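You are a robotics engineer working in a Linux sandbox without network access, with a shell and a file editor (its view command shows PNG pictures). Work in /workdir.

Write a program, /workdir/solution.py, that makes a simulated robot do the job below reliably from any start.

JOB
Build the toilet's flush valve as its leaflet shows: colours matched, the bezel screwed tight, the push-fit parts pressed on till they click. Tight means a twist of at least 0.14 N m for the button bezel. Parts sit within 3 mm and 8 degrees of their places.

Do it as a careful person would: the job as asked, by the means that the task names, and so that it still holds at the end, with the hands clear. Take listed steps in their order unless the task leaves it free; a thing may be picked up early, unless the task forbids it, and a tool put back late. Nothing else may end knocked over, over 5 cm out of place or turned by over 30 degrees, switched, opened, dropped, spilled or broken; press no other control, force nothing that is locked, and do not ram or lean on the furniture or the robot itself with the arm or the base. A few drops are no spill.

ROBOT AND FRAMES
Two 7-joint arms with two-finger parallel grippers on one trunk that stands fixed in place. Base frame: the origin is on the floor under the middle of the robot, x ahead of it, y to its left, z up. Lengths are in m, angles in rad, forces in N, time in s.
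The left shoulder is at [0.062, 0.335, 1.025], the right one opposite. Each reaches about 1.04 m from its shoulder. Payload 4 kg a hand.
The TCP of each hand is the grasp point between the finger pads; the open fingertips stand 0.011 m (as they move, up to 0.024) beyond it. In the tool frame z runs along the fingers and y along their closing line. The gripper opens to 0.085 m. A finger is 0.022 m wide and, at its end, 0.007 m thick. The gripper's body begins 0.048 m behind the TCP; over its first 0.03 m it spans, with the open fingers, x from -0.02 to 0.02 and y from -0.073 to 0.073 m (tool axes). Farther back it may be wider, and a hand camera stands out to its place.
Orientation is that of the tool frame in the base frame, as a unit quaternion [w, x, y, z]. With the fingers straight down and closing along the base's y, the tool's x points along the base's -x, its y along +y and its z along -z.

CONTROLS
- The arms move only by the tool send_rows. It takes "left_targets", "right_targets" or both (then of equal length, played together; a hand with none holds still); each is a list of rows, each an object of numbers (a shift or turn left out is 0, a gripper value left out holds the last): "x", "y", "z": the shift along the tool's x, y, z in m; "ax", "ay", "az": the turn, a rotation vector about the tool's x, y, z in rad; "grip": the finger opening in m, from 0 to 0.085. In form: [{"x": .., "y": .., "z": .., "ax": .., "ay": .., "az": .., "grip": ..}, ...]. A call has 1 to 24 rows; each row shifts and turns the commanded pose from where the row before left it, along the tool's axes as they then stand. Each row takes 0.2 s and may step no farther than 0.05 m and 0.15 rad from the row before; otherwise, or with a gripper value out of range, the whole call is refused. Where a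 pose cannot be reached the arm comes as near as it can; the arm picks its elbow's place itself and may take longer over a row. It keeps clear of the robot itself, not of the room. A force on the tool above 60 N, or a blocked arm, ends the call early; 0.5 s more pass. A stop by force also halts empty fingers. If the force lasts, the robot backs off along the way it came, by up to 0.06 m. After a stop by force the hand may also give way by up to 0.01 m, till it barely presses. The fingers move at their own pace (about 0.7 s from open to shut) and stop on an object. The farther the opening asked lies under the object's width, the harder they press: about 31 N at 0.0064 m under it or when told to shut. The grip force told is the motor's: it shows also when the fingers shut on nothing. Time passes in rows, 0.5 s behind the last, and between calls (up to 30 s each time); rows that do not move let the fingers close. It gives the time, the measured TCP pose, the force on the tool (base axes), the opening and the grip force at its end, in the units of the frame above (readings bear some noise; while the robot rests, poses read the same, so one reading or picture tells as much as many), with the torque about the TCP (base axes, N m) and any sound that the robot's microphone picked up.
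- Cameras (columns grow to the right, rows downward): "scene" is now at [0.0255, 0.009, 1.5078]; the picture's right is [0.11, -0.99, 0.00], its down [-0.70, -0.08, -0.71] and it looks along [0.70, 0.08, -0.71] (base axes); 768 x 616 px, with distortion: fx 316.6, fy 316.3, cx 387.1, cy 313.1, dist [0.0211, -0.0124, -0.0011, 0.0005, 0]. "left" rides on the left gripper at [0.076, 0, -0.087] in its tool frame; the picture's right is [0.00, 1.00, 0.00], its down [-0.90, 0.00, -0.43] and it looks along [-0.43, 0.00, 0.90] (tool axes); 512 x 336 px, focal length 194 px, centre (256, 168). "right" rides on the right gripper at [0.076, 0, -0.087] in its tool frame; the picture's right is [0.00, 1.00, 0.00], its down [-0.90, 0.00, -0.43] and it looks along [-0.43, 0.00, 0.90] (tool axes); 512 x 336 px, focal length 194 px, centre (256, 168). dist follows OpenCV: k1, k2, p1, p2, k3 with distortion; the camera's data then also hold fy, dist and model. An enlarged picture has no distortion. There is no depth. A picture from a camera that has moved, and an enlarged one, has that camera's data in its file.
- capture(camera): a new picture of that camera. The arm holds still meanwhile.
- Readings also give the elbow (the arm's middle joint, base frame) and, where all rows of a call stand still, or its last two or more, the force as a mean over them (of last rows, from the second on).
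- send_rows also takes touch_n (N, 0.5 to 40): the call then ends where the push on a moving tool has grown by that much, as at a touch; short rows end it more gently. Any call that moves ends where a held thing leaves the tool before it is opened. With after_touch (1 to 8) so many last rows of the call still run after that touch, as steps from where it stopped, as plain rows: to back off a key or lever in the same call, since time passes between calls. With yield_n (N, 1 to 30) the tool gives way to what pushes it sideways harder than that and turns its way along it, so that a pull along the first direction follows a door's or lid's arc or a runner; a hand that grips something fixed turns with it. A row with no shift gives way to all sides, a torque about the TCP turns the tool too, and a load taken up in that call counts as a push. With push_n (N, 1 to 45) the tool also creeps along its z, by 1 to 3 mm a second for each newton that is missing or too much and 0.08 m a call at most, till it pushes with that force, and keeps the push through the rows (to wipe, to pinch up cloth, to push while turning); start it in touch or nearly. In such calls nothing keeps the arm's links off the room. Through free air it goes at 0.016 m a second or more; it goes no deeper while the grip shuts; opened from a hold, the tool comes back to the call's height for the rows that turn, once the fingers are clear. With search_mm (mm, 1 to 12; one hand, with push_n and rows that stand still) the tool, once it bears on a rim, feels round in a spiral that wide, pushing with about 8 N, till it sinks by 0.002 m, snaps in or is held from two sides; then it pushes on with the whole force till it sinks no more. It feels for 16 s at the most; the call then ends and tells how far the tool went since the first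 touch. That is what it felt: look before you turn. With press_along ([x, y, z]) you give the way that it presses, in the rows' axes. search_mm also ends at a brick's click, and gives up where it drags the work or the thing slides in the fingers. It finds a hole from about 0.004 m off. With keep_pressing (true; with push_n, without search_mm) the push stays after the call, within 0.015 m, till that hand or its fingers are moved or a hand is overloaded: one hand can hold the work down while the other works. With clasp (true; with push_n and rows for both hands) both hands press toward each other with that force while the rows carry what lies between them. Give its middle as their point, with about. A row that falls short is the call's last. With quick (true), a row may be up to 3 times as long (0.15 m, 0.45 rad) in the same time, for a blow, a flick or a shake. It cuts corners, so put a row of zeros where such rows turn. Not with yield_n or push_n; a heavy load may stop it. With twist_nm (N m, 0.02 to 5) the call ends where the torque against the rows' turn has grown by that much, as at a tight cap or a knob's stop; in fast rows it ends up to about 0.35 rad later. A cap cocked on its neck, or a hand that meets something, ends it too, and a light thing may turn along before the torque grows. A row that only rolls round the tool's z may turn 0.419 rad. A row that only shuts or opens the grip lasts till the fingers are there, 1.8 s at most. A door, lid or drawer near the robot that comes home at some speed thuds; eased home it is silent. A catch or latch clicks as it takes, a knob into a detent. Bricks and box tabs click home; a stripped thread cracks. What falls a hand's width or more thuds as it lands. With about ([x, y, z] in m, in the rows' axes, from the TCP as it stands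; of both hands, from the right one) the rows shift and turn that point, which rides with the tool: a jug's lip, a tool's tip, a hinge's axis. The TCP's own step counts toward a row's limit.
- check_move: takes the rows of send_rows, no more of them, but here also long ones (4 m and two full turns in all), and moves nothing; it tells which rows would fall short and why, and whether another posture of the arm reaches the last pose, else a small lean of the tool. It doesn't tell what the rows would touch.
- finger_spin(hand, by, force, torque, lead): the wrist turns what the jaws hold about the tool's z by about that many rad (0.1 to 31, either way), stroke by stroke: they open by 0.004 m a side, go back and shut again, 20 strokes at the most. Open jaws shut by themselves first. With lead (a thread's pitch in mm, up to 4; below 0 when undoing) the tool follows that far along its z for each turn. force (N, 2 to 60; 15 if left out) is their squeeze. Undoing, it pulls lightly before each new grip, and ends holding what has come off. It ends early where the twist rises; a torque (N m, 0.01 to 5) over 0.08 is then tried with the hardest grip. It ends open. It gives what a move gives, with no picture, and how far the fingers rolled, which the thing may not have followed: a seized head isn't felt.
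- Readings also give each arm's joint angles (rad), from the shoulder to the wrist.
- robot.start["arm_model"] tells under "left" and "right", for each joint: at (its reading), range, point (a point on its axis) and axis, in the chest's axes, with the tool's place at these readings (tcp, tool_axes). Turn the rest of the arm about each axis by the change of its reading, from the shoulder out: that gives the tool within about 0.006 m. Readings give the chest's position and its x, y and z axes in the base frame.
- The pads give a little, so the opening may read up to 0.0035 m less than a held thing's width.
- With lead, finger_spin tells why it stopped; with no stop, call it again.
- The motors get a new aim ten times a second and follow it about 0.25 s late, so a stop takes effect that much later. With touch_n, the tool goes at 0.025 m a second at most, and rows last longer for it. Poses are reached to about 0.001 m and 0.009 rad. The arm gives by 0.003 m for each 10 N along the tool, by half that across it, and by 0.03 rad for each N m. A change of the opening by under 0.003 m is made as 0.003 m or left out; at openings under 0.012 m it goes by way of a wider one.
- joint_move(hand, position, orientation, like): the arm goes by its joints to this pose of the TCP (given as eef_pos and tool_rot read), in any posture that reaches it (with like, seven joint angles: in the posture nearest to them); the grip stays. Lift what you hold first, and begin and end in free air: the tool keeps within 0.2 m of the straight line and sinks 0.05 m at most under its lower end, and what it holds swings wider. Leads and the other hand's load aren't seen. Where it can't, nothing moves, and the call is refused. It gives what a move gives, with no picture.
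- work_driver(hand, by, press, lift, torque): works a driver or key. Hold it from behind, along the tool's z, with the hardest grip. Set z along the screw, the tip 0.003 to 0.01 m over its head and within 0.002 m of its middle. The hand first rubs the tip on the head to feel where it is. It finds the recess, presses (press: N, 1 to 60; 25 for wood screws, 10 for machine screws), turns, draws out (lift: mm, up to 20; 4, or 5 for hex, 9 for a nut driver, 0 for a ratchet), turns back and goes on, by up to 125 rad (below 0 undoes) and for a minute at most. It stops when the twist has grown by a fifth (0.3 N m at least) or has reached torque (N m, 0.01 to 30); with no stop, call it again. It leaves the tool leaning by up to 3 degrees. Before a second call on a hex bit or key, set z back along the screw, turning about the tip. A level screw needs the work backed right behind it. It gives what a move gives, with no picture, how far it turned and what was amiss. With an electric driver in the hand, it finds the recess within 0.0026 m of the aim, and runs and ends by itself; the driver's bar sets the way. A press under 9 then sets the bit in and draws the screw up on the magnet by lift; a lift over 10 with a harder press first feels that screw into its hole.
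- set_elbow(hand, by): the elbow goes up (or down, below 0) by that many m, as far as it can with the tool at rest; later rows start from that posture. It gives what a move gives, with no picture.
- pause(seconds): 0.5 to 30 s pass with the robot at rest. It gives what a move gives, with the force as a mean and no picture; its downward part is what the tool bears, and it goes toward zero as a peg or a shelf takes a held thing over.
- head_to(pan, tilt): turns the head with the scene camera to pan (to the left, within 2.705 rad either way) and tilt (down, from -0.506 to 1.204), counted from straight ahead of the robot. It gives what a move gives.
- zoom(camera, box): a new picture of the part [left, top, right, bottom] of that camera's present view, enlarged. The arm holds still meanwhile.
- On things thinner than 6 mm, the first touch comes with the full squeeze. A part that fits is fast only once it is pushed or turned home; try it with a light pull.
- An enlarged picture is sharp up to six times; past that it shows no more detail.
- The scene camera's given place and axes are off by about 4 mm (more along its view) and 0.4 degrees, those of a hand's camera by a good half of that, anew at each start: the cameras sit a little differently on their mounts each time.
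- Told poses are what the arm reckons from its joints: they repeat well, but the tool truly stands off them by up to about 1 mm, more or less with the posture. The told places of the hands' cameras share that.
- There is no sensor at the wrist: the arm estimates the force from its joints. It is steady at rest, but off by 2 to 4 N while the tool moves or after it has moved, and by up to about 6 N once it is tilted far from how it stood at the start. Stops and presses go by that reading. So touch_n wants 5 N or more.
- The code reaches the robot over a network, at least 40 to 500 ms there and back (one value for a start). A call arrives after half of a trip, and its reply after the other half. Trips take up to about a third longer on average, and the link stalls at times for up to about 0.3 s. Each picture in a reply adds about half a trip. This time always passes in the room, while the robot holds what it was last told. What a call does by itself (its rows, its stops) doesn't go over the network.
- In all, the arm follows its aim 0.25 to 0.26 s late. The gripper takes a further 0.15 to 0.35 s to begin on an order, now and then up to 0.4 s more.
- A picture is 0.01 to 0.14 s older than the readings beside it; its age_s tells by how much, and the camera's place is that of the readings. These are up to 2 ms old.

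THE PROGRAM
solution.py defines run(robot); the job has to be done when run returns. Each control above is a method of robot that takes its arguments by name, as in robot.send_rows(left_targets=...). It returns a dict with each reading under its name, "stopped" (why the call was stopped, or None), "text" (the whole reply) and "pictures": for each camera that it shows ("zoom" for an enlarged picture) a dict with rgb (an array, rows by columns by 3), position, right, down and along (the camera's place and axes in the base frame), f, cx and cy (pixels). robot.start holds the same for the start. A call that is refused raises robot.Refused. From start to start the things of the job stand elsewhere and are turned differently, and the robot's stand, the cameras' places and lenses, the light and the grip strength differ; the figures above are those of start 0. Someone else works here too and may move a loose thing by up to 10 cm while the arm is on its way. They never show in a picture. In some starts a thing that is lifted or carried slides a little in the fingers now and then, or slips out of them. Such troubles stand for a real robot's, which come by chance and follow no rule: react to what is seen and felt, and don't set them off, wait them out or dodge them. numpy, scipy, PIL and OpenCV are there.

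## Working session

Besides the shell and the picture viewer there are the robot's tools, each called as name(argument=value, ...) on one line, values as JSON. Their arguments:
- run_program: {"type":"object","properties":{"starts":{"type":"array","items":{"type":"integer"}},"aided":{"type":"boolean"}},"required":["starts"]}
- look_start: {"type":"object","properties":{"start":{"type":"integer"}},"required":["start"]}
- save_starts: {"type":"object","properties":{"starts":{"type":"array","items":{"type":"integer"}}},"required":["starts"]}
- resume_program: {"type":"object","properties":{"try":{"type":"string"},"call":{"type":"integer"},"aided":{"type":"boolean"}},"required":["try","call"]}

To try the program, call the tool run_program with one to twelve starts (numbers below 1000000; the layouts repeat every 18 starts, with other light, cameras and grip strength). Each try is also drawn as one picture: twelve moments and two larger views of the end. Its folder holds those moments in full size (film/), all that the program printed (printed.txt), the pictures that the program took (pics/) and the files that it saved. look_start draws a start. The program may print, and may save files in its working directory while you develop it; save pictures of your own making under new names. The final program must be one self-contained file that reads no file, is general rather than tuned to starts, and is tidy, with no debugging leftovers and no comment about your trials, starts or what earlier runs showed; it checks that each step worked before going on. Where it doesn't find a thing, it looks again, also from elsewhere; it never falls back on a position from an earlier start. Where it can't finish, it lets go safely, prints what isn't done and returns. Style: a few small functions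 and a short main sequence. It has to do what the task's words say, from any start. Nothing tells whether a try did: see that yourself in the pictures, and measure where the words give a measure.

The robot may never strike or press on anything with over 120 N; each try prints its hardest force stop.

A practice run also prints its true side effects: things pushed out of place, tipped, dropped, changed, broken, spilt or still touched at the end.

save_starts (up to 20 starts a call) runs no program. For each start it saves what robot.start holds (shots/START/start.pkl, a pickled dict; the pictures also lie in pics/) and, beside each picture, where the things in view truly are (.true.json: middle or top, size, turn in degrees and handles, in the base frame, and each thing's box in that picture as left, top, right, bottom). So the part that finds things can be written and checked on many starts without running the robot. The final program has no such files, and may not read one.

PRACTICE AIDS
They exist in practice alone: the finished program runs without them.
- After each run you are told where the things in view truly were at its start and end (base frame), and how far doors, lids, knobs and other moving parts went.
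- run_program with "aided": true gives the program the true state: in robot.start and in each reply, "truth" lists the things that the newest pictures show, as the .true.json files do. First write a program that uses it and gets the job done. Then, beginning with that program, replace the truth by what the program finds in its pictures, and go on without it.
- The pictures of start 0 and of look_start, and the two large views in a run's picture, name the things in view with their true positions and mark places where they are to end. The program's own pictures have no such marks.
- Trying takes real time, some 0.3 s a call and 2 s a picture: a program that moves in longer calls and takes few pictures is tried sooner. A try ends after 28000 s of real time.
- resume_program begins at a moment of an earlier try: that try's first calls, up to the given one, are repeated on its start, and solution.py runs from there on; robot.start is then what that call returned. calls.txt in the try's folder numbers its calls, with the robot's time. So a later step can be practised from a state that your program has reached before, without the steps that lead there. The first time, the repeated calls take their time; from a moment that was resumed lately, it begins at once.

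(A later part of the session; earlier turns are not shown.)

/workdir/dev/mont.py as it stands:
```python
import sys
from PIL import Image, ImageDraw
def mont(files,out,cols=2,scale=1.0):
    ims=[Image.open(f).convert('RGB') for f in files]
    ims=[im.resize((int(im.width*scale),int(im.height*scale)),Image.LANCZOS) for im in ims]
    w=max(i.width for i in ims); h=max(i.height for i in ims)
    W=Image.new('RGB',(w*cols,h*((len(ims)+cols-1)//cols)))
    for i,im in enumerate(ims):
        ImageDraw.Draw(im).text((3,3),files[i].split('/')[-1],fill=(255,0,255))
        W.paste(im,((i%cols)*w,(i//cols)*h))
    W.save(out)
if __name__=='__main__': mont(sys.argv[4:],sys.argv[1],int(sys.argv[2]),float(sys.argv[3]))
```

```bash
cd /workdir; cut -c1-220 runs/006_start8/printed.txt | head -70; ls runs/006_start8/pics | grep png | tr '\n' ' '
```

```text
[[ 0.95533649  0.          0.29552021]
 [ 0.         -1.          0.        ]
 [ 0.29552021  0.         -0.95533649]]
left go [0.3697 0.1837 1.1699] err [-0.   0.   0.3] [-0.11  0.2  -0.1 ] t 2.2 F [-0.8, 0.4, 0.1] None [0.419, 0.073, -0.017, 1.384, -0.002, 1.684, 1.658] []
left go [0.3849 0.2418 1.1599] err [ 0.   0.3 -0.3] [ 0.03 -0.41  0.41] t 4.3 F [0.3, 0.3, 1.2] None [0.346, 0.047, 0.089, 1.447, -0.002, 1.641, 0.784] []
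left go [0.4  0.3  1.15] err [ 0.3 -0.3 -0.2] [ 0.34  0.34 -0.23] t 6.5 F [0.5, 1.5, -0.5] None [0.269, 0.065, 0.197, 1.459, -0.009, 1.623, -0.07] []
right go [ 0.4183 -0.2629  1.1382] err [-0.2 -0.6 -0.2] [ 0.14 -0.21 -0.  ] t 8.7 F [-0.6, 1.6, -1.5] None [-0.145, 0.136, -0.384, 1.428, 0.051, 1.585, 1.859] []
right go [ 0.4092 -0.3564  1.1441] err [0.3 0.6 0.8] [-0.11  0.2   0.  ] t 10.8 F [0.0, -0.7, -0.1] None [-0.244, 0.096, -0.192, 1.443, 0.021, 1.607, 1.101] []
right go [ 0.4  -0.45  1.15] err [ 0.1  0.2 -0.2] [ 0.23  0.11 -0.23] t 13.0 F [0.6, 0.2, -0.9] None [-0.347, 0.113, -0.002, 1.405, -0.002, 1.627, 0.34] []
left go [0.5875 0.126  1.0055] err [0.2 0.  1.7] [-0.25 -0.04  0.07] t 15.3 F [1.3, -0.9, 1.2] None [0.576, 0.4, 0.168, 1.566, 0.133, 0.819, -0.508] []
left go [0.6062 0.1339 1.0093] err [-0.  -0.2  0.1] [-0.22 -0.07 -0.16] t 19.1 F [0.4, -0.1, 1.0] None [0.229, 0.478, -0.103, 1.4, -0.047, 0.976, 0.309] []
left go [0.6249 0.1417 1.0116] err [-0.1  1.  -0.1] [ 0.25 -0.12 -0.01] t 20.6 F [-0.7, -0.7, -0.6] None [0.108, 0.646, -0.255, 1.096, 0.0, 1.29, 0.895] []
left go [0.6248 0.1264 1.0114] err [ 0.5 -0.5 -0. ] [-0.01  0.03  0.04] t 25.2 F [0.3, 0.1, 0.2] None [0.438, 0.592, 0.105, 1.169, 0.012, 1.196, -0.361] []
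left go [0.6249 0.1103 1.0116] err [ 0.2  0.7 -0.2] [-0.13  0.1   0.13] t 27.6 F [-0.7, -0.1, 0.1] None [0.621, 0.789, 0.408, 0.834, -0.089, 1.555, -1.529] []
left go [0.4786 0.126  0.96  ] err [-0.3 -0.5  0. ] [ 0.09 -0.24  0.07] t 35.4 F [2.6, -0.4, 2.4] None [0.579, 0.794, -0.642, 2.529, 2.053, 1.728, -2.993] []
left go [0.5407 0.2398 0.96  ] err [ -62.2 -114.     0. ] [-2.51 -5.73 51.81] t 38.3 F [2.6, -0.4, 2.3] None [0.579, 0.796, -0.642, 2.527, 2.051, 1.73, -2.993] []
left go [0.5882 0.196  0.9856] err [-0.1 -0.7  0.2] [ 0.05 -0.04 -0.22] t 43.3 F [-0.9, -0.8, 1.2] None [-0.438, 0.733, -1.314, 1.663, 1.103, 1.133, -1.124] []
left go [0.5045 0.2351 0.95  ] err [ 29.  -13.6  11.9] [ 2.97 19.9   5.05] t 48.0 F [1.7, -0.3, 2.5] None [-0.654, 0.819, -1.347, 2.527, 2.457, 1.14, -2.213] []
left go [0.5882 0.126  0.9856] err [-0.1 -0.9  0. ] [-0.05 -0.04  0.22] t 52.2 F [0.9, 0.6, 1.5] None [-0.229, 0.768, -1.267, 1.571, 1.127, 1.206, -1.234] []
left go [0.5045 0.1651 0.95  ] err [ 23.6 -11.3  10.7] [ 2.58 16.15  4.39] t 56.6 F [2.6, -0.3, 2.6] None [-0.246, 0.75, -1.1, 2.522, 2.473, 1.302, -2.466] []
left go [0.5882 0.046  0.9856] err [-0.3  0.2 -1.2] [ 0.14  0.07 -0.09] t 60.8 F [0.6, 0.5, 0.9] None [-0.01, 0.852, -1.26, 1.426, 1.197, 1.325, -1.318] []
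left go [0.5045 0.0851 0.95  ] err [ 8.  -3.5  4.1] [1.05 5.49 1.56] t 65.7 F [0.7, -2.2, 3.1] None [0.052, 1.147, -1.157, 2.531, 2.59, 1.932, -2.374] []
left go [0.5378 0.323  0.975 ] err [-0.3  0.  -1.4] [-0.52 -0.04  0.25] t 70.6 F [1.4, -0.5, 1.2] None [-0.771, 1.23, -2.004, 1.909, 1.473, 1.696, -1.21] []
left go [0.4043 0.3588 0.97  ] err [ 67.8 -18.1   1.9] [ 2.54 27.82  5.24] t 74.2 F [2.0, -1.7, 1.3] None [-1.011, 1.309, -2.159, 2.534, 1.801, 1.587, -1.497] []
left go [0.6538 0.389  0.9925] err [-0.  -0.7  0.1] [ 0.02  0.43 -0.11] t 78.0 F [0.7, 0.6, 1.6] None [-0.735, 1.267, -1.941, 1.478, 1.576, 1.681, -0.782] []
left go [0.5203 0.4248 0.97  ] err [ 9.9 -2.2  1.2] [0.44 3.8  0.92] t 82.3 F [2.9, -0.8, 1.9] None [-1.422, 1.766, -1.885, 2.534, 2.452, 1.098, -1.007] []
left go [0.6388 0.331  0.9985] err [-0.1 -0.6  0.8] [-0.29  0.19 -0.29] t 86.5 F [2.0, -0.6, 0.4] None [-0.691, 1.133, -1.805, 1.534, 1.445, 1.553, -0.911] []
left go [0.5053 0.3668 0.97  ] err [33.  -8.8  6.9] [ 1.45 13.55  2.64] t 90.6 F [1.3, -1.1, 0.8] None [-1.154, 1.389, -1.848, 2.532, 2.328, 1.281, -1.435] []
left go [0.6248 0.501  1.0015] err [0.1 0.  1. ] [-0.18  0.07 -0.27] t 94.7 F [0.2, -0.4, 0.7] None [-1.038, 1.086, -1.717, 1.463, 1.283, 1.398, -0.499] []
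left go [0.4913 0.5368 0.97  ] err [ 0.3 -1.4  0.1] [ 0.2  -0.35  0.32] t 99.0 F [3.1, -1.0, 2.7] None [-1.874, 1.794, -1.775, 2.337, 2.044, 0.569, -0.436] []
left go [0.5228 0.492  0.975 ] err [-1.2  0.4 -0.4] [-0.11 -0.04 -0.02] t 103.2 F [1.6, 0.3, 1.5] None [-1.293, 1.023, -1.761, 1.841, 1.225, 1.258, -0.641] []
left go [0.3893 0.5278 0.97  ] err [0.  0.6 0.3] [ 0.17 -0.1  -0.16] t 107.5 F [1.9, -1.2, 2.0] None [-2.21, 1.819, -1.803, 2.445, 1.571, 0.557, -0.01] []
left go [0.5518 0.41   0.975 ] err [0.7 0.  1.1] [-0.16 -0.04  0.2 ] t 112.1 F [0.4, 0.5, 0.4] None [-1.072, 0.965, -1.702, 1.834, 1.25, 1.25, -0.848] []
left go [0.4183 0.4458 0.97  ] err [ 48.1 -11.6   2.8] [ 1.69 19.49  3.76] t 116.8 F [2.2, -1.2, 1.3] None [-1.721, 0.922, -1.604, 2.536, 2.449, 0.49, -1.634] []
left go [0.4  0.35 1.15] err [-0.4 -0.2  0.3] [-0.19 -0.06 -0.26] t 122.8 F [0.8, 0.5, 0.7] None [-1.351, 0.632, -2.176, 1.686, 0.731, 1.595, -0.757] []
right go [ 0.6114 -0.08    0.92  ] err [-0.3 -1.4 -0.1] [-0.07 -0.04 -0.25] t 126.4 F [0.6, -0.9, 0.9] None [0.478, 0.59, -0.072, 1.553, 0.389, 0.684, -0.798] []
right go [ 0.5412 -0.1027  0.93  ] err [ 0.9  0.4 -0.9] [-0.1   0.07  0.23] t 132.7 F [-0.2, -2.3, 0.8] None [1.389, 1.103, 0.967, 2.529, -0.232, -1.204, -0.876] []
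right go [ 0.5814 -0.163   0.92  ] err [-0.3 -0.1  1.2] [ 0.05 -0.04 -0.22] t 137.5 F [0.6, -0.2, 0.9] None [0.506, 0.463, 0.162, 1.782, 0.14, 0.534, -0.483] []
right go [ 0.5112 -0.1857  0.93  ] err [24.3  6.9 -3.6] [-1.82 18.29 -3.83] t 141.9 F [-0.2, -0.7, 0.7] None [0.93, 0.536, 0.599, 2.529, -0.084, -0.826, -0.351] []
right go [ 0.5404 -0.149   0.92  ] err [0.2 0.1 0. ] [-0.41 -0.26  0.27] t 146.0 F [0.9, -0.2, -0.5] None [0.883, 0.438, 0.574, 1.901, -0.162, 0.494, -0.264] []
right go [ 0.4702 -0.1717  0.93  ] err [30.4 10.  -4.4] [-2.2  23.52 -4.66] t 150.2 F [-0.7, -1.8, -0.4] None [1.187, 0.468, 0.768, 2.529, -0.131, -0.607, -0.384] []
right go [ 0.5744 -0.221   0.92  ] err [-0.5  0.7  0.8] [-0.14 -0.15  0.09] t 154.1 F [-1.5, 0.3, -0.3] None [0.431, 0.414, 0.22, 1.873, 0.023, 0.473, -0.262] []
right go [ 0.5042 -0.2437  0.93  ] err [28.9  9.9 -3.7] [-2.38 22.98 -4.56] t 158.3 F [0.4, -0.6, 0.2] None [0.548, 0.403, 0.356, 2.529, 0.014, -0.71, -0.201] []
right go [ 0.5034 -0.277   0.92  ] err [-0.4 -0.6 -0.3] [ 0.31 -0.26  0.18] t 162.2 F [0.7, -0.8, -1.4] None [0.271, 0.257, 0.143, 2.124, 0.038, 0.361, -0.171] []
right go [ 0.4332 -0.2997  0.93  ] err [44.9 14.5 -6. ] [-3.21 34.34 -6.75] t 165.9 F [-1.7, -0.2, -0.7] None [0.258, 0.194, 0.176, 2.532, 0.101, -0.333, -0.148] []
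right go [ 0.6334 -0.313   0.92  ] err [0.  0.6 0.4] [-0.02  0.19  0.11] t 169.6 F [-0.4, -1.9, -1.1] None [-0.063, 0.51, -0.143, 1.705, 0.173, 0.541, -0.178] []
right go [ 0.5632 -0.3357  0.93  ] err [11.7  2.8 -1. ] [-0.86  8.71 -1.71] t 174.7 F [0.0, -0.1, 0.1] None [-0.744, 0.831, -0.724, 2.531, 0.134, -1.138, 0.546] []
right go [ 0.5744 -0.343   0.9217] err [0.6 0.6 0.1] [-0.11 -0.04 -0.02] t 179.6 F [-0.7, 0.2, 0.3] None [0.208, 0.391, 0.323, 1.916, -0.326, 0.469, 0.332] []
right go [ 0.5042 -0.3657  0.93  ] err [27.2  8.7 -2. ] [-2.27 20.62 -4.26] t 184.3 F [1.3, -1.9, 1.7] None [-0.988, 0.668, -0.99, 2.532, -0.161, -0.759, 0.679] []
right go [ 0.6654 -0.317   0.9217] err [ 0.   0.8 -0.8] [0.11 0.32 0.02] t 189.2 F [-0.6, 0.1, -0.8] None [0.351, 0.595, 0.515, 1.607, -0.496, 0.649, 0.375] []
right go [ 0.5952 -0.3397  0.93  ] err [ 0.8  0.7 -0.9] [0.04 0.09 0.05] t 195.2 F [0.6, -2.6, 0.6] None [-0.953, 1.203, -0.983, 2.482, 0.222, -1.218, 0.958] []
000_left.png 000_right.png 000_scene.png 012_zoom.png 018_zoom.png 024_zoom.png 029_zoom.png 034_zoom.png 038_zoom.png 043_zoom.png 048_zoom.png 053_zoom.png 057_zoom.png 062_zoom.png 067_zoom.png 071_zoom.png 076_zoom.png 081_zoom.png 086_zoom.png 090_zoom.png 095_zoom.png 100_zoom.png 104_zoom.png 109_zoom.png 114_zoom.png 119_zoom.png 125_zoom.png 130_zoom.png 134_zoom.png 139_zoom.png 143_zoom.png 148_zoom.png 152_zoom.png 157_zoom.png 161_zoom.png 166_zoom.png 170_zoom.png 175_zoom.png 179_zoom.png 184_zoom.png 188_zoom.png 193_zoom.png 
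```

```bash
cd /workdir/runs/006_start8/pics; F=($(ls *zoom.png)); python3 /workdir/dev/mont.py /tmp/a.png 3 1.0 ${F[@]:0:11}; python3 /workdir/dev/mont.py /tmp/b.png 3 1.0 ${F[@]:11:12};  python3 /workdir/dev/mont.py /tmp/c.png 4 0.75 ${F[@]:23:16}
```

```text
(no output)
```

View /tmp/a.png

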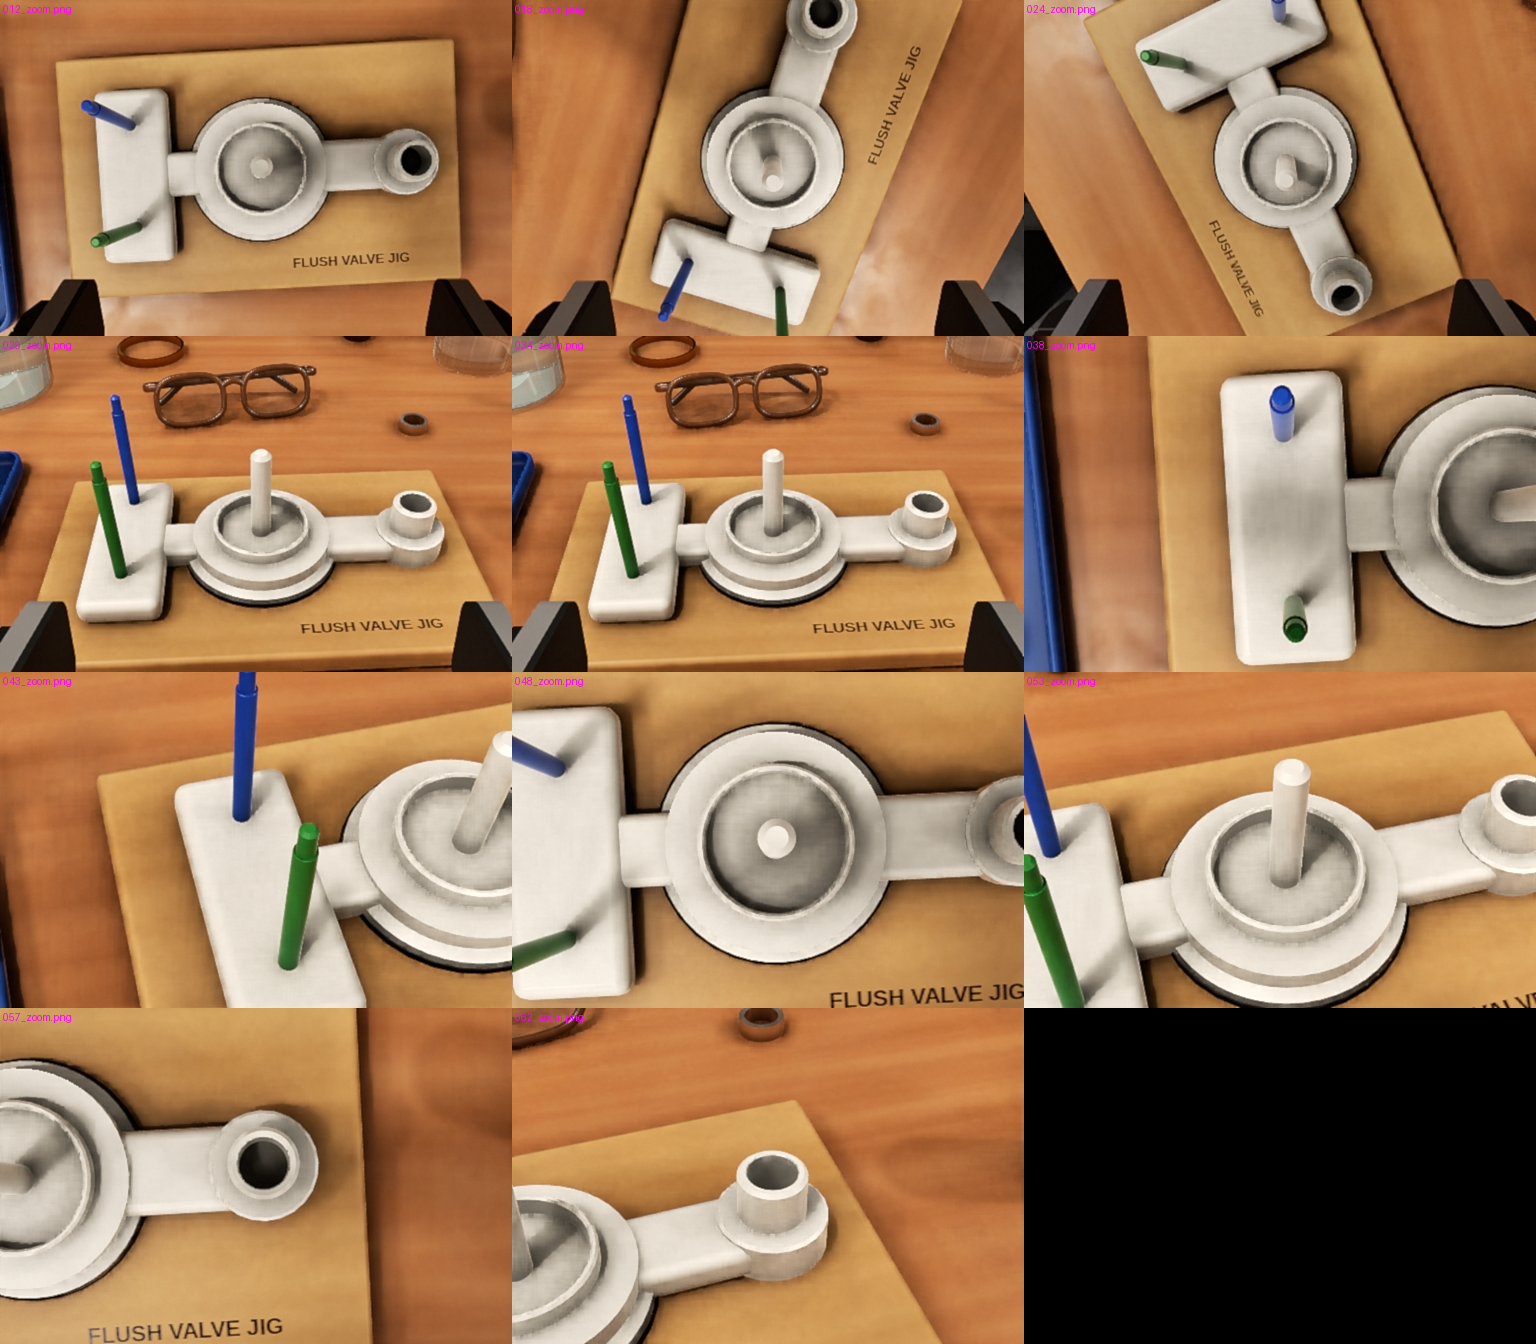

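View /tmp/b.png

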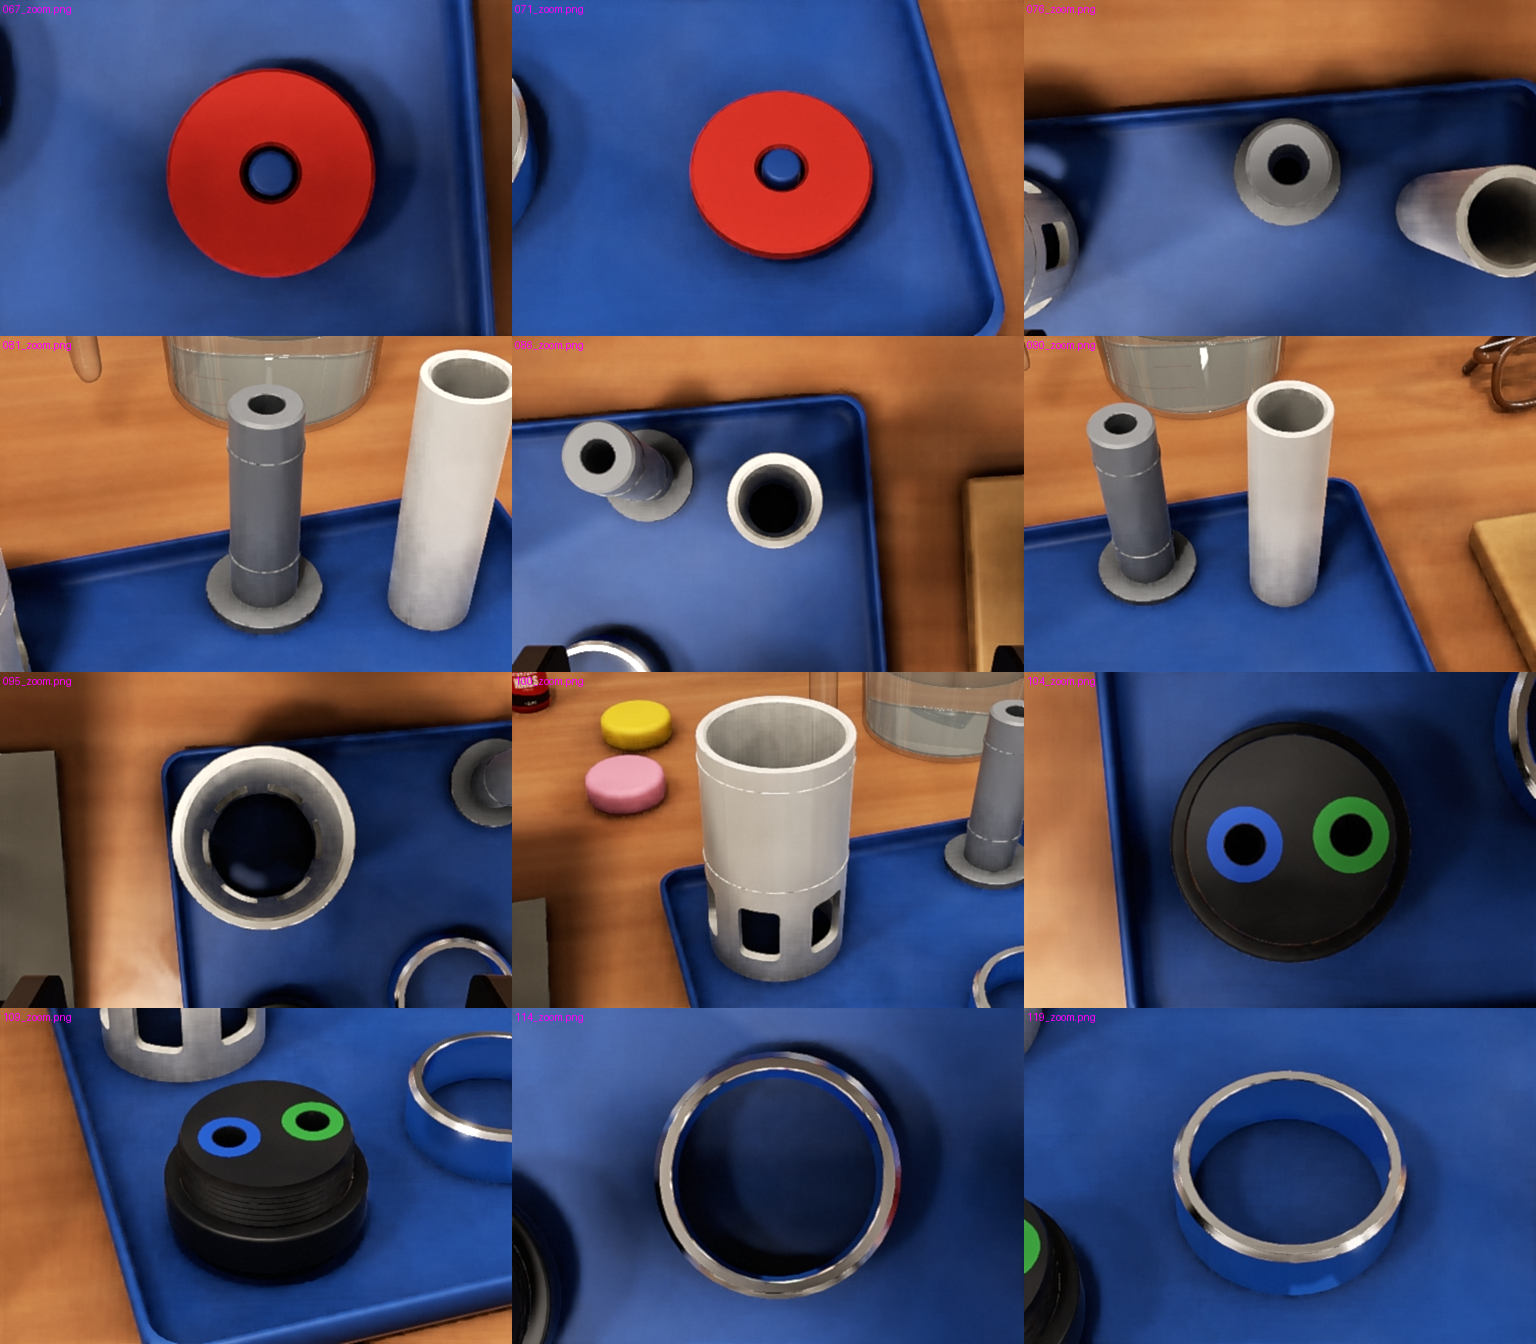

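View /tmp/c.png

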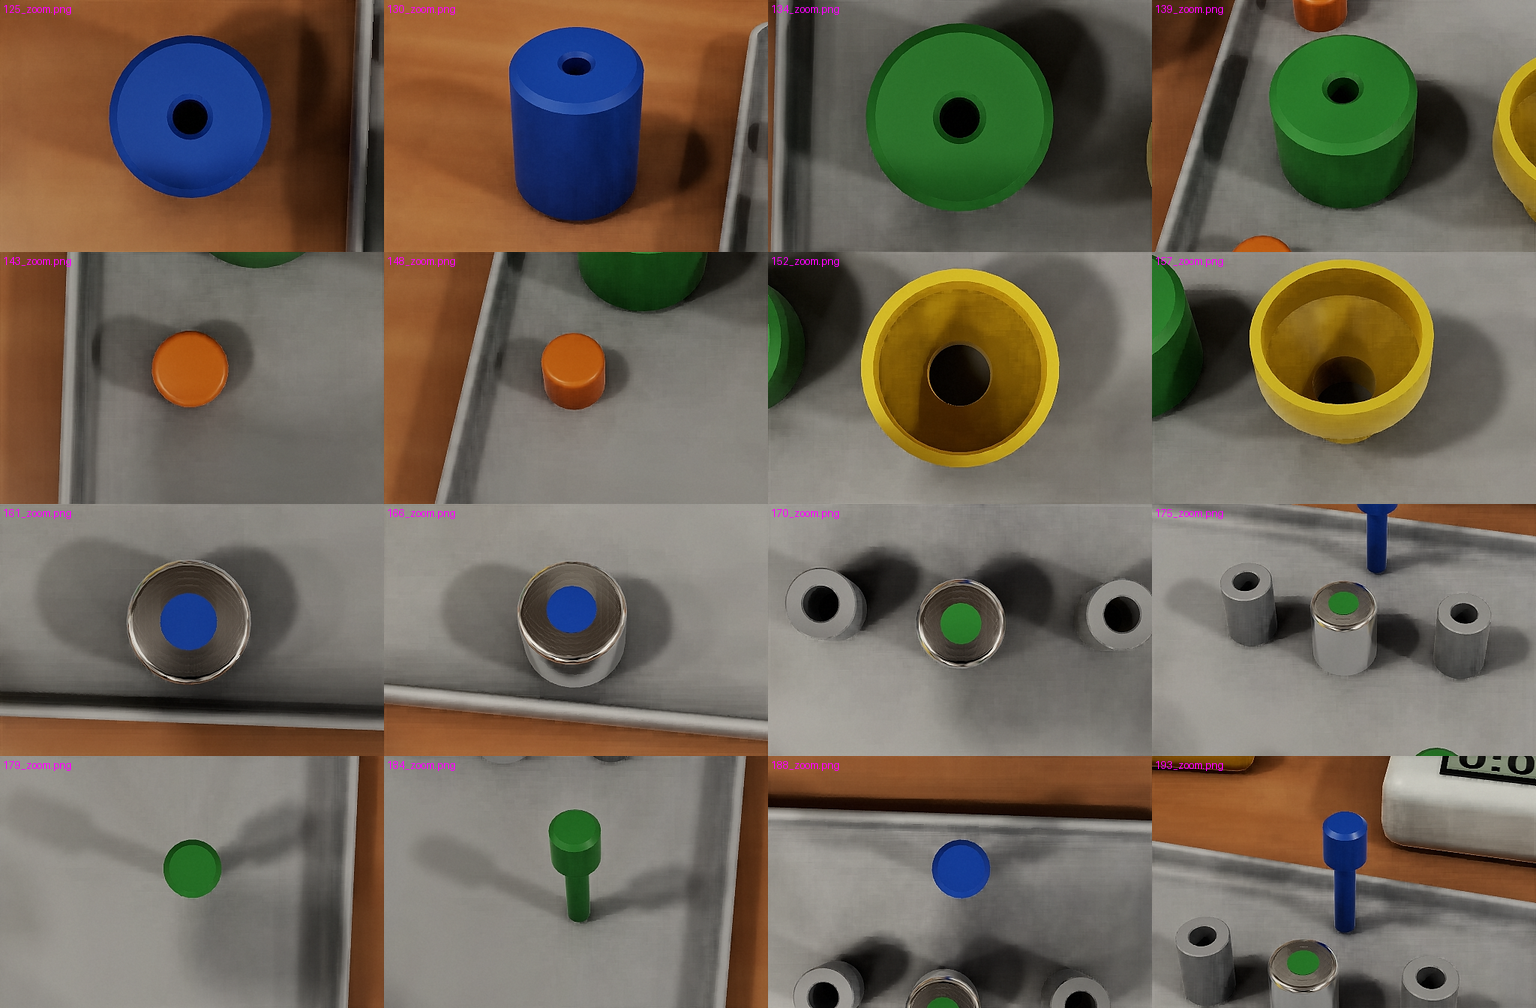

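```bash
cd /workdir; cat > dev/meas.py <<'E'
import numpy as np, pickle, cv2
from scipy.spatial.transform import Rotation as Rot
from scipy.optimize import least_squares
from scipy.ndimage import map_coordinates
def cam(p,he=None):
    C=np.array([p['right'],p['down'],p['along']]); c=np.array(p['position'])
    U,_,V=np.linalg.svd(C); C=U@V
    if he is not None:
        c=c+C.T@(he[:3]*1e-3); C=Rot.from_rotvec(he[3:6]*1e-3).as_matrix()@C
    return c,C
def proj(p,X,he=None):
    c,C=cam(p,he); q=(X-c)@C.T
    f=p['f']*(1+(he[6]*1e-3 if he is not None and len(he)>6 else 0))
    return np.stack([f*q[...,0]/q[...,2]+p['cx']-.5,f*q[...,1]/q[...,2]+p['cy']-.5],-1)
def tri(obs,he=None):
    def f(X): return np.concatenate([proj(p,X,he)-uv for p,uv in obs])
    r=least_squares(f,[0.6,0.1,0.87]); return r.x,np.abs(r.fun).max()
def feat(p):
    if 'g' not in p:
        im=np.sqrt(p['rgb'].astype(np.float32)/255+0.01); im=cv2.GaussianBlur(im,(0,0),0.7)
        p['g']=(cv2.Sobel(im,cv2.CV_32F,1,0)/8,cv2.Sobel(im,cv2.CV_32F,0,1)/8)
    return p['g']
def gn(p,uv,n):
    gx,gy=feat(p); u=uv[...,0].astype(np.float32); v=uv[...,1].astype(np.float32)
    a=cv2.remap(gx,u,v,cv2.INTER_CUBIC); b=cv2.remap(gy,u,v,cv2.INTER_CUBIC)
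    return np.linalg.norm(a*n[...,0:1]+b*n[...,1:2],axis=-1)
def circ(c,r,z,n=90):
    a=np.linspace(0,2*np.pi,n,endpoint=False)
    return np.stack([c[0]+r*np.cos(a),c[1]+r*np.sin(a),z+0*a],-1),np.stack([-np.sin(a),np.cos(a),0*a],-1)
def hough(pics,hes,c,rs,zs):
    out=[]
    for p,he in zip(pics,hes):
        a=np.linspace(0,2*np.pi,72,endpoint=False); M=np.zeros((len(zs),len(rs)))
        for i,z in enumerate(zs):
            X=np.stack([c[0]+rs[:,None]*np.cos(a),c[1]+rs[:,None]*np.sin(a),z+0*rs[:,None]*a],-1)
            uv=proj(p,X,he); t=proj(p,X+1e-4*np.stack([-np.sin(a),np.cos(a),0*a],-1),he)-uv
            n=np.stack([t[...,1],-t[...,0]],-1); n/=np.linalg.norm(n,axis=-1,keepdims=True)+1e-12
            M[i]=np.minimum(gn(p,uv,n),0.04).mean(1)
        out.append(M)
    return out
E
cat > /tmp/t.py <<'E'
import sys; sys.path.insert(0,'/workdir/dev')
from meas import *
P,T=pickle.load(open('/workdir/runs/006_start8/pics.pkl','rb'))
def o(i,u,v): return (P[i],np.array([u-512*(i%3),v-336*(i//3)],float))
pts={'pin':[o(0,261,167),o(1,773,183),o(2,1284,180),o(3,261,454),o(7,776,839),o(8,1292,768)],
'blue':[o(0,88,105),o(1,664,317),o(3,115,397),o(5,1281,394)],
'green':[o(0,95,242),o(2,1146,56),o(3,96,464),o(5,1296,633),o(6,309,827)],
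'blueb':[o(0,131,126),o(1,688,263),o(3,133,501),o(5,1284,434),o(6,242,817)],
'greenb':[o(0,138,228),o(1,779,291),o(3,121,573),o(5,1293,603),o(6,289,964)],
'spig':[o(0,415,160),o(1,825,12),o(2,1346,298),o(3,414,502),o(9,264,1163),o(10,772,1171)],
'c1':[o(0,56,62),o(3,76,483),o(6,98,776)],'c2':[o(0,453,39),o(3,431,470),o(10,795,1100),o(8,1504,711)],
'ring':[o(0,262,167),o(3,262,524),o(7,777,839),o(8,1287,868)],'floor':[o(3,262,532),o(8,1286,877),o(6,466,843)],
}
keys=list(pts)
def f(x):
    he=x[:6]; X=x[6:].reshape(-1,3)
    return np.concatenate([proj(p,X[k],he)-uv for k,n in enumerate(keys) for p,uv in pts[n]]+[he/np.array([2,2,2,4,4,4])])
x0=np.r_[np.zeros(6),np.concatenate([tri(pts[n])[0] for n in keys])]
r=least_squares(f,x0,loss='soft_l1'); print(r.x[:6].round(2),np.abs(r.fun).mean())
X=r.x[6:].reshape(-1,3); d=X[5]-(X[1]+X[2])/2; yaw=np.arctan2(d[1],d[0]); print(X[0],np.degrees(yaw))
R=Rot.from_rotvec([0,0,yaw]).as_matrix()
for n,x in zip(keys,X): print(n,((x-[*X[0][:2],0.828])@R*1000).round(1))
pickle.dump((r.x[:6],X[0],yaw),open('/tmp/he.pkl','wb'))
E
python3 /tmp/t.py
```

```text
[-1.99 -0.52 -2.53 -1.46  3.76 -1.47] 0.5724803071655163
[0.63156501 0.12685624 0.90783361] -86.94701772283278
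pin [ 0.   0.  79.8]
blue [-69.7  28.6  96. ]
green [-69.6 -27.5  96.7]
blueb [-69.5  28.   29.8]
greenb [-69.6 -27.6  29.2]
spig [80.2  0.6 45.8]
c1 [-113.5   68.7   14.8]
c2 [114.7  69.6  14.1]
ring [ 1.   1.6 32.7]
floor [ 1.   0.8 28.4]
```

```bash
cd /workdir; cat > /tmp/t2.py <<'E'
import sys; sys.path.insert(0,'/workdir/dev')
from meas import *
P,T=pickle.load(open('/workdir/runs/006_start8/pics.pkl','rb'))
he,J,yaw=pickle.load(open('/tmp/he.pkl','rb'))
R=Rot.from_rotvec([0,0,yaw]).as_matrix()
def panel(pics,c,z0,rmax,zmin,zmax,hes,name,S=10):
    rs=np.arange(0,rmax,1/S*1.0)*1e-3; zs=np.arange(zmax,zmin,-1/S)*1e-3+z0
    M=hough(pics,hes,c,rs[::2],zs[::2])
    M=[m/m.max() for m in M]
    im=np.stack([M[0],M[1],M[-1]],-1)
    im=cv2.resize((im**1.3*255).astype(np.uint8),(len(rs),len(zs)))
    for r in range(0,int(rmax),5): cv2.line(im,(r*S,0),(r*S,9999),(70,70,70),1); cv2.putText(im,str(r),(r*S+1,10),0,0.35,(255,255,255))
    for z in range(int(np.ceil(zmin/5)*5),int(zmax),5): y=int((zmax-z)*S); cv2.line(im,(0,y),(9999,y),(70,70,70),1); cv2.putText(im,str(z),(1,y-1),0,0.35,(255,255,255))
    cv2.putText(im,name,(20,25),0,0.5,(255,255,0))
    return im
def cat(ims):
    h=max(i.shape[0] for i in ims); return np.hstack([np.pad(i,((0,h-i.shape[0]),(0,6),(0,0)),constant_values=128) for i in ims])
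if __name__=='__main__':
    ims=[panel([P[7],P[8],P[6]],J,0.828,48,8,84,[he]*3,'tower',12),panel([P[9],P[10],P[3]],J+R@[0.08,0,0],0.828,24,8,52,[he]*3,'spig',12),
     panel([P[5],P[6],P[3]],J+R@[-0.0698,-0.028,0],0.828,10,24,100,[he]*3,'g',12)]
    cv2.imwrite('/tmp/a.png',cat(ims)[...,::-1])
E
python3 /tmp/t2.py
```

```text
(no output)
```

View /tmp/a.png

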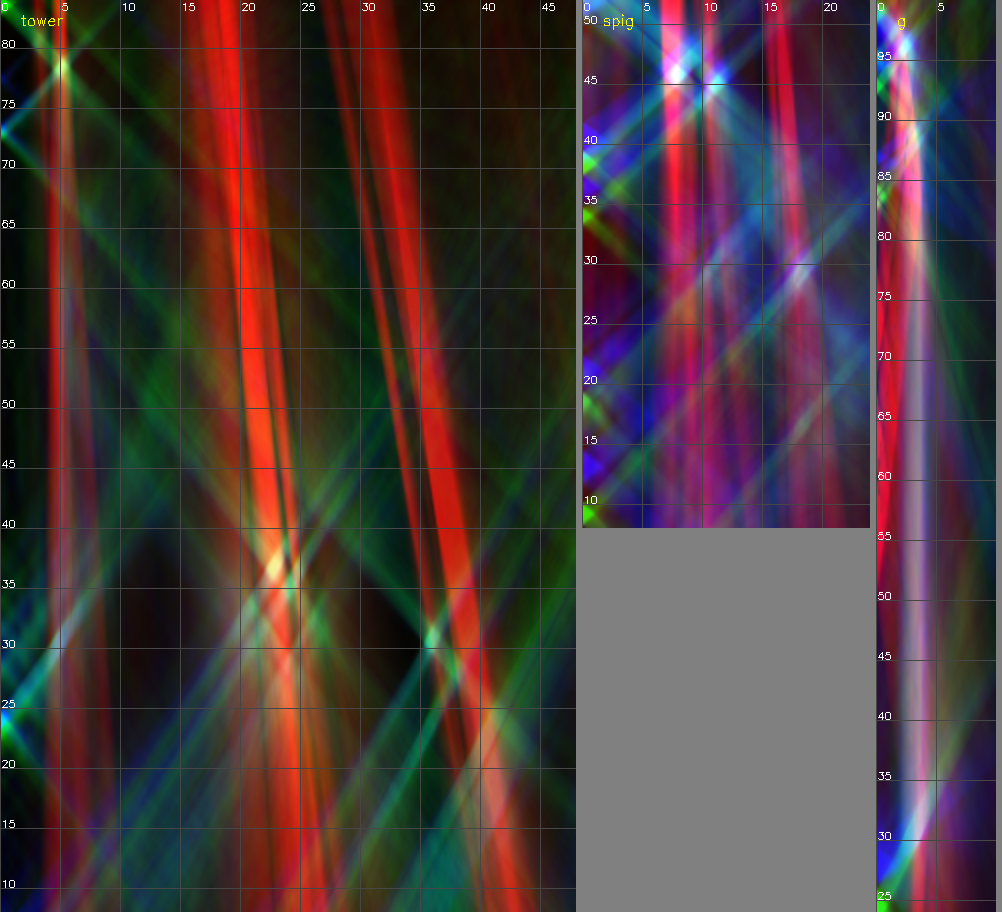

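```bash
cd /workdir; cat > dev/base1.py <<'E'
import numpy as np, os, sys, time, pickle
from scipy.spatial.transform import Rotation as Rot
FLIP=np.diag([1.,-1,-1])
CAMP=np.array([0.076,0,-0.087]); CAMR=np.array([[0,1,0],[-0.9024,0,-0.431],[-0.431,0,0.9024]])
SH={'left':np.array([0.062,0.335,1.025]),'right':np.array([0.062,-0.335,1.025])}
def frame(p,R=np.eye(3)):
    T=np.eye(4); T[:3,:3]=R; T[:3,3]=p; return T
def aim(yaw,lean=0.,roll=0.): return Rot.from_euler('ZYX',[yaw,-lean,0]).as_matrix()@Rot.from_rotvec([roll,0,0]).as_matrix()@FLIP
def angles(R):
    M=R@FLIP; y=R[:,1]
    yaw=np.arctan2(y[0],-y[1]); N=Rot.from_rotvec([0,0,-yaw]).as_matrix()@M
    roll=np.arcsin(N[2,1]); N=Rot.from_rotvec([-roll,0,0]).as_matrix()@N
    return np.array([yaw,np.arctan2(N[2,0],N[0,0]),roll])
def aim(yaw,lean=0.,roll=0.): return Rot.from_euler('ZXY',[yaw,roll,-lean]).as_matrix()@FLIP
def tip(w): return 0.011+np.sqrt(0.0568**2-(w/2-0.00544)**2)-0.04304
def up(T,d): return frame(T[:3,3]+[0,0,d],T[:3,:3])
TR={}
class Arm:
    def __init__(s,robot,side): s.robot=robot; s.side=side; s.r=robot.start; s.note(robot.start)
    def note(s,r):
        for t in r.get('truth',[]): TR[t['name']+('' if t['name']!='float stop' else str(len([k for k in TR if k.startswith('float stop') and TR[k] in r['truth']])))]=t
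    def get(s,k): return s.r[s.side+'_'+k]
    @property
    def pose(s):
        w,x,y,z=s.get('tool_rot'); return frame(s.get('eef_pos'),Rot.from_quat([x,y,z,w]).as_matrix())
    def do(s,name,**k):
        s.r=getattr(s.robot,name)(**k); s.note(s.r); return s.r
    def send(s,rows,**k):
        for i in range(0,len(rows),24):
            s.do('send_rows',**{s.side+'_targets':rows[i:i+24]},**k)
            if s.r['stopped']: break
        return s.r
    def extra(s):
        keep=[l for l in s.r['text'].split('\n') if not any(l.startswith(a) for a in ('left_','right_','chest','head pan','time_s')) and 'joints allow' not in l]
        return ' | '.join(keep)
    def say(s,tag):
        print(f"{tag:14s} t={s.r['time_s']} p={s.get('eef_pos')} a={np.degrees(angles(s.pose[:3,:3])).round(1)} F={s.get('ft_force')} M={s.get('wrist_torque')} w={s.get('width')} g={s.get('grasp_force')} stop={s.r['stopped']} {s.extra()}")
    def rows(s,G,step=0.04):
        T=s.pose; a0=angles(T[:3,:3]); a1=angles(G[:3,:3])
        n=int(max(1,np.ceil(np.linalg.norm(G[:3,3]-T[:3,3])/step),np.ceil(np.abs(a1-a0).sum()/0.14)))
        P=[frame(T[:3,3]+(G[:3,3]-T[:3,3])*k,aim(*(a0+(a1-a0)*k))) for k in np.linspace(0,1,n+1)]
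        out=[]
        for A,B in zip(P,P[1:]):
            D=np.linalg.inv(A)@B
            out.append(dict(zip(['x','y','z','ax','ay','az'],map(float,[*D[:3,3],*Rot.from_matrix(D[:3,:3]).as_rotvec()]))))
        return out
    def go(s,G,step=0.04,tag=None,**k):
        s.send(s.rows(G,step),**k)
        e=(s.pose[:3,3]-G[:3,3])*1000
        if tag or np.abs(e).max()>3: s.say((tag or 'SHORT')+str(e.round(1)))
    def grip(s,w): s.send([{'grip':float(w)}])
    def jump(s,G):
        W=G[:3,3]-0.3095*G[:3,2]-SH[s.side]; az=np.arctan2(W[1],W[0]); yaw=angles(G[:3,:3])[0]; sg=1 if s.side=='left' else -1
        q=Rot.from_matrix(G[:3,:3]).as_quat()
        s.do('joint_move',hand=s.side,position=G[:3,3].tolist(),orientation=[q[3],q[0],q[1],q[2]],like=[-sg*az,0.5,0,1.4,0,1.1,sg*(az-yaw)])
    def rest(s,t=0.5): s.do('pause',seconds=t)
    def zoom(s,P,half):
        T=s.pose; c=CAMR@(T[:3,:3].T@(np.array(P)-T[:3,3])-CAMP)
        u,v=256+193.6*c[0]/c[2],168+193.6*c[1]/c[2]; h=min(168,max(28,193.6*half/c[2]))
        u=np.clip(u,h*512/336,512-h*512/336); v=np.clip(v,h,336-h)
        r=s.robot.zoom(camera=s.side,box=[float(u-h*512/336),float(v-h),float(u+h*512/336),float(v+h)]); s.note(r)
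        pic=r['pictures']['zoom']; pic['tool']=T; pic['hand']=s.side; pic['width']=s.get('width'); pic['truth']=r.get('truth')
        return pic
    def down(s): return (s.pose[:3,:3].T@[0,0,-1]).tolist()
def look_pose(P,yaw,lean,dist,d=(-0.36,0,0.93)):
    R=aim(yaw,lean); return frame(np.array(P)-R@np.array(d)*dist-R@CAMP,R)
E
cat dev/base1.py - > solution.py <<'E'
def run(robot):
    L=Arm(robot,'left'); R=Arm(robot,'right'); out=[]
    R.jump(frame([0.4,-0.45,1.1],aim(0,0.2))); R.say('park')
    L.jump(frame([0.6,0.2,1.05],aim(0,0.3))); L.say('park'); print(L.get('joint angles'))
    for d in (0.0001,0.0003,-0.0003,0.001,-0.001):
        for i in range(6):
            L.send([{'y':d}]); a=L.pose[:3,3]; L.rest(); print(d,a,L.pose[:3,3],np.degrees(angles(L.pose[:3,:3])).round(2))
    for k in range(6):
        G=frame([0.6+0.02*np.sin(k*2),0.2+0.02*np.cos(k*2),1.02+0.02*(k%2)],aim(0.2*k,0.3))
        for i in range(4):
            L.go(G); e0=(L.pose[:3,3]-G[:3,3])*1000; L.rest(); print(k,i,e0.round(1),((L.pose[:3,3]-G[:3,3])*1000).round(1),np.degrees(angles(L.pose[:3,:3])-angles(G[:3,:3])).round(2))
    # gripper from the side
    L.go(frame([0.52,0.05,1.03],aim(0,0)))
    R.jump(look_pose([0.52,0.05,1.09],1.3,1.1,0.38)); R.rest()
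    out.append(R.zoom([0.52,0.05,1.10],0.12))
    out[-1]['other']=L.pose
    L.go(frame([0.52,0.05,1.03],aim(-1.57,0)))
    for w in (0.085,0.06,0.035,0.015):
        L.grip(w); L.rest(); L.say('w'); out.append(R.zoom([0.52,0.05,1.10],0.12)); out[-1]['other']=L.pose; out[-1]['ow']=L.get('width')
    L.go(frame([0.52,0.05,1.03],aim(1.57,0)))
    out.append(R.zoom([0.52,0.05,1.10],0.12)); out[-1]['other']=L.pose
    pickle.dump(out,open('pics.pkl','wb'))
E
```

```text
(no output)
```

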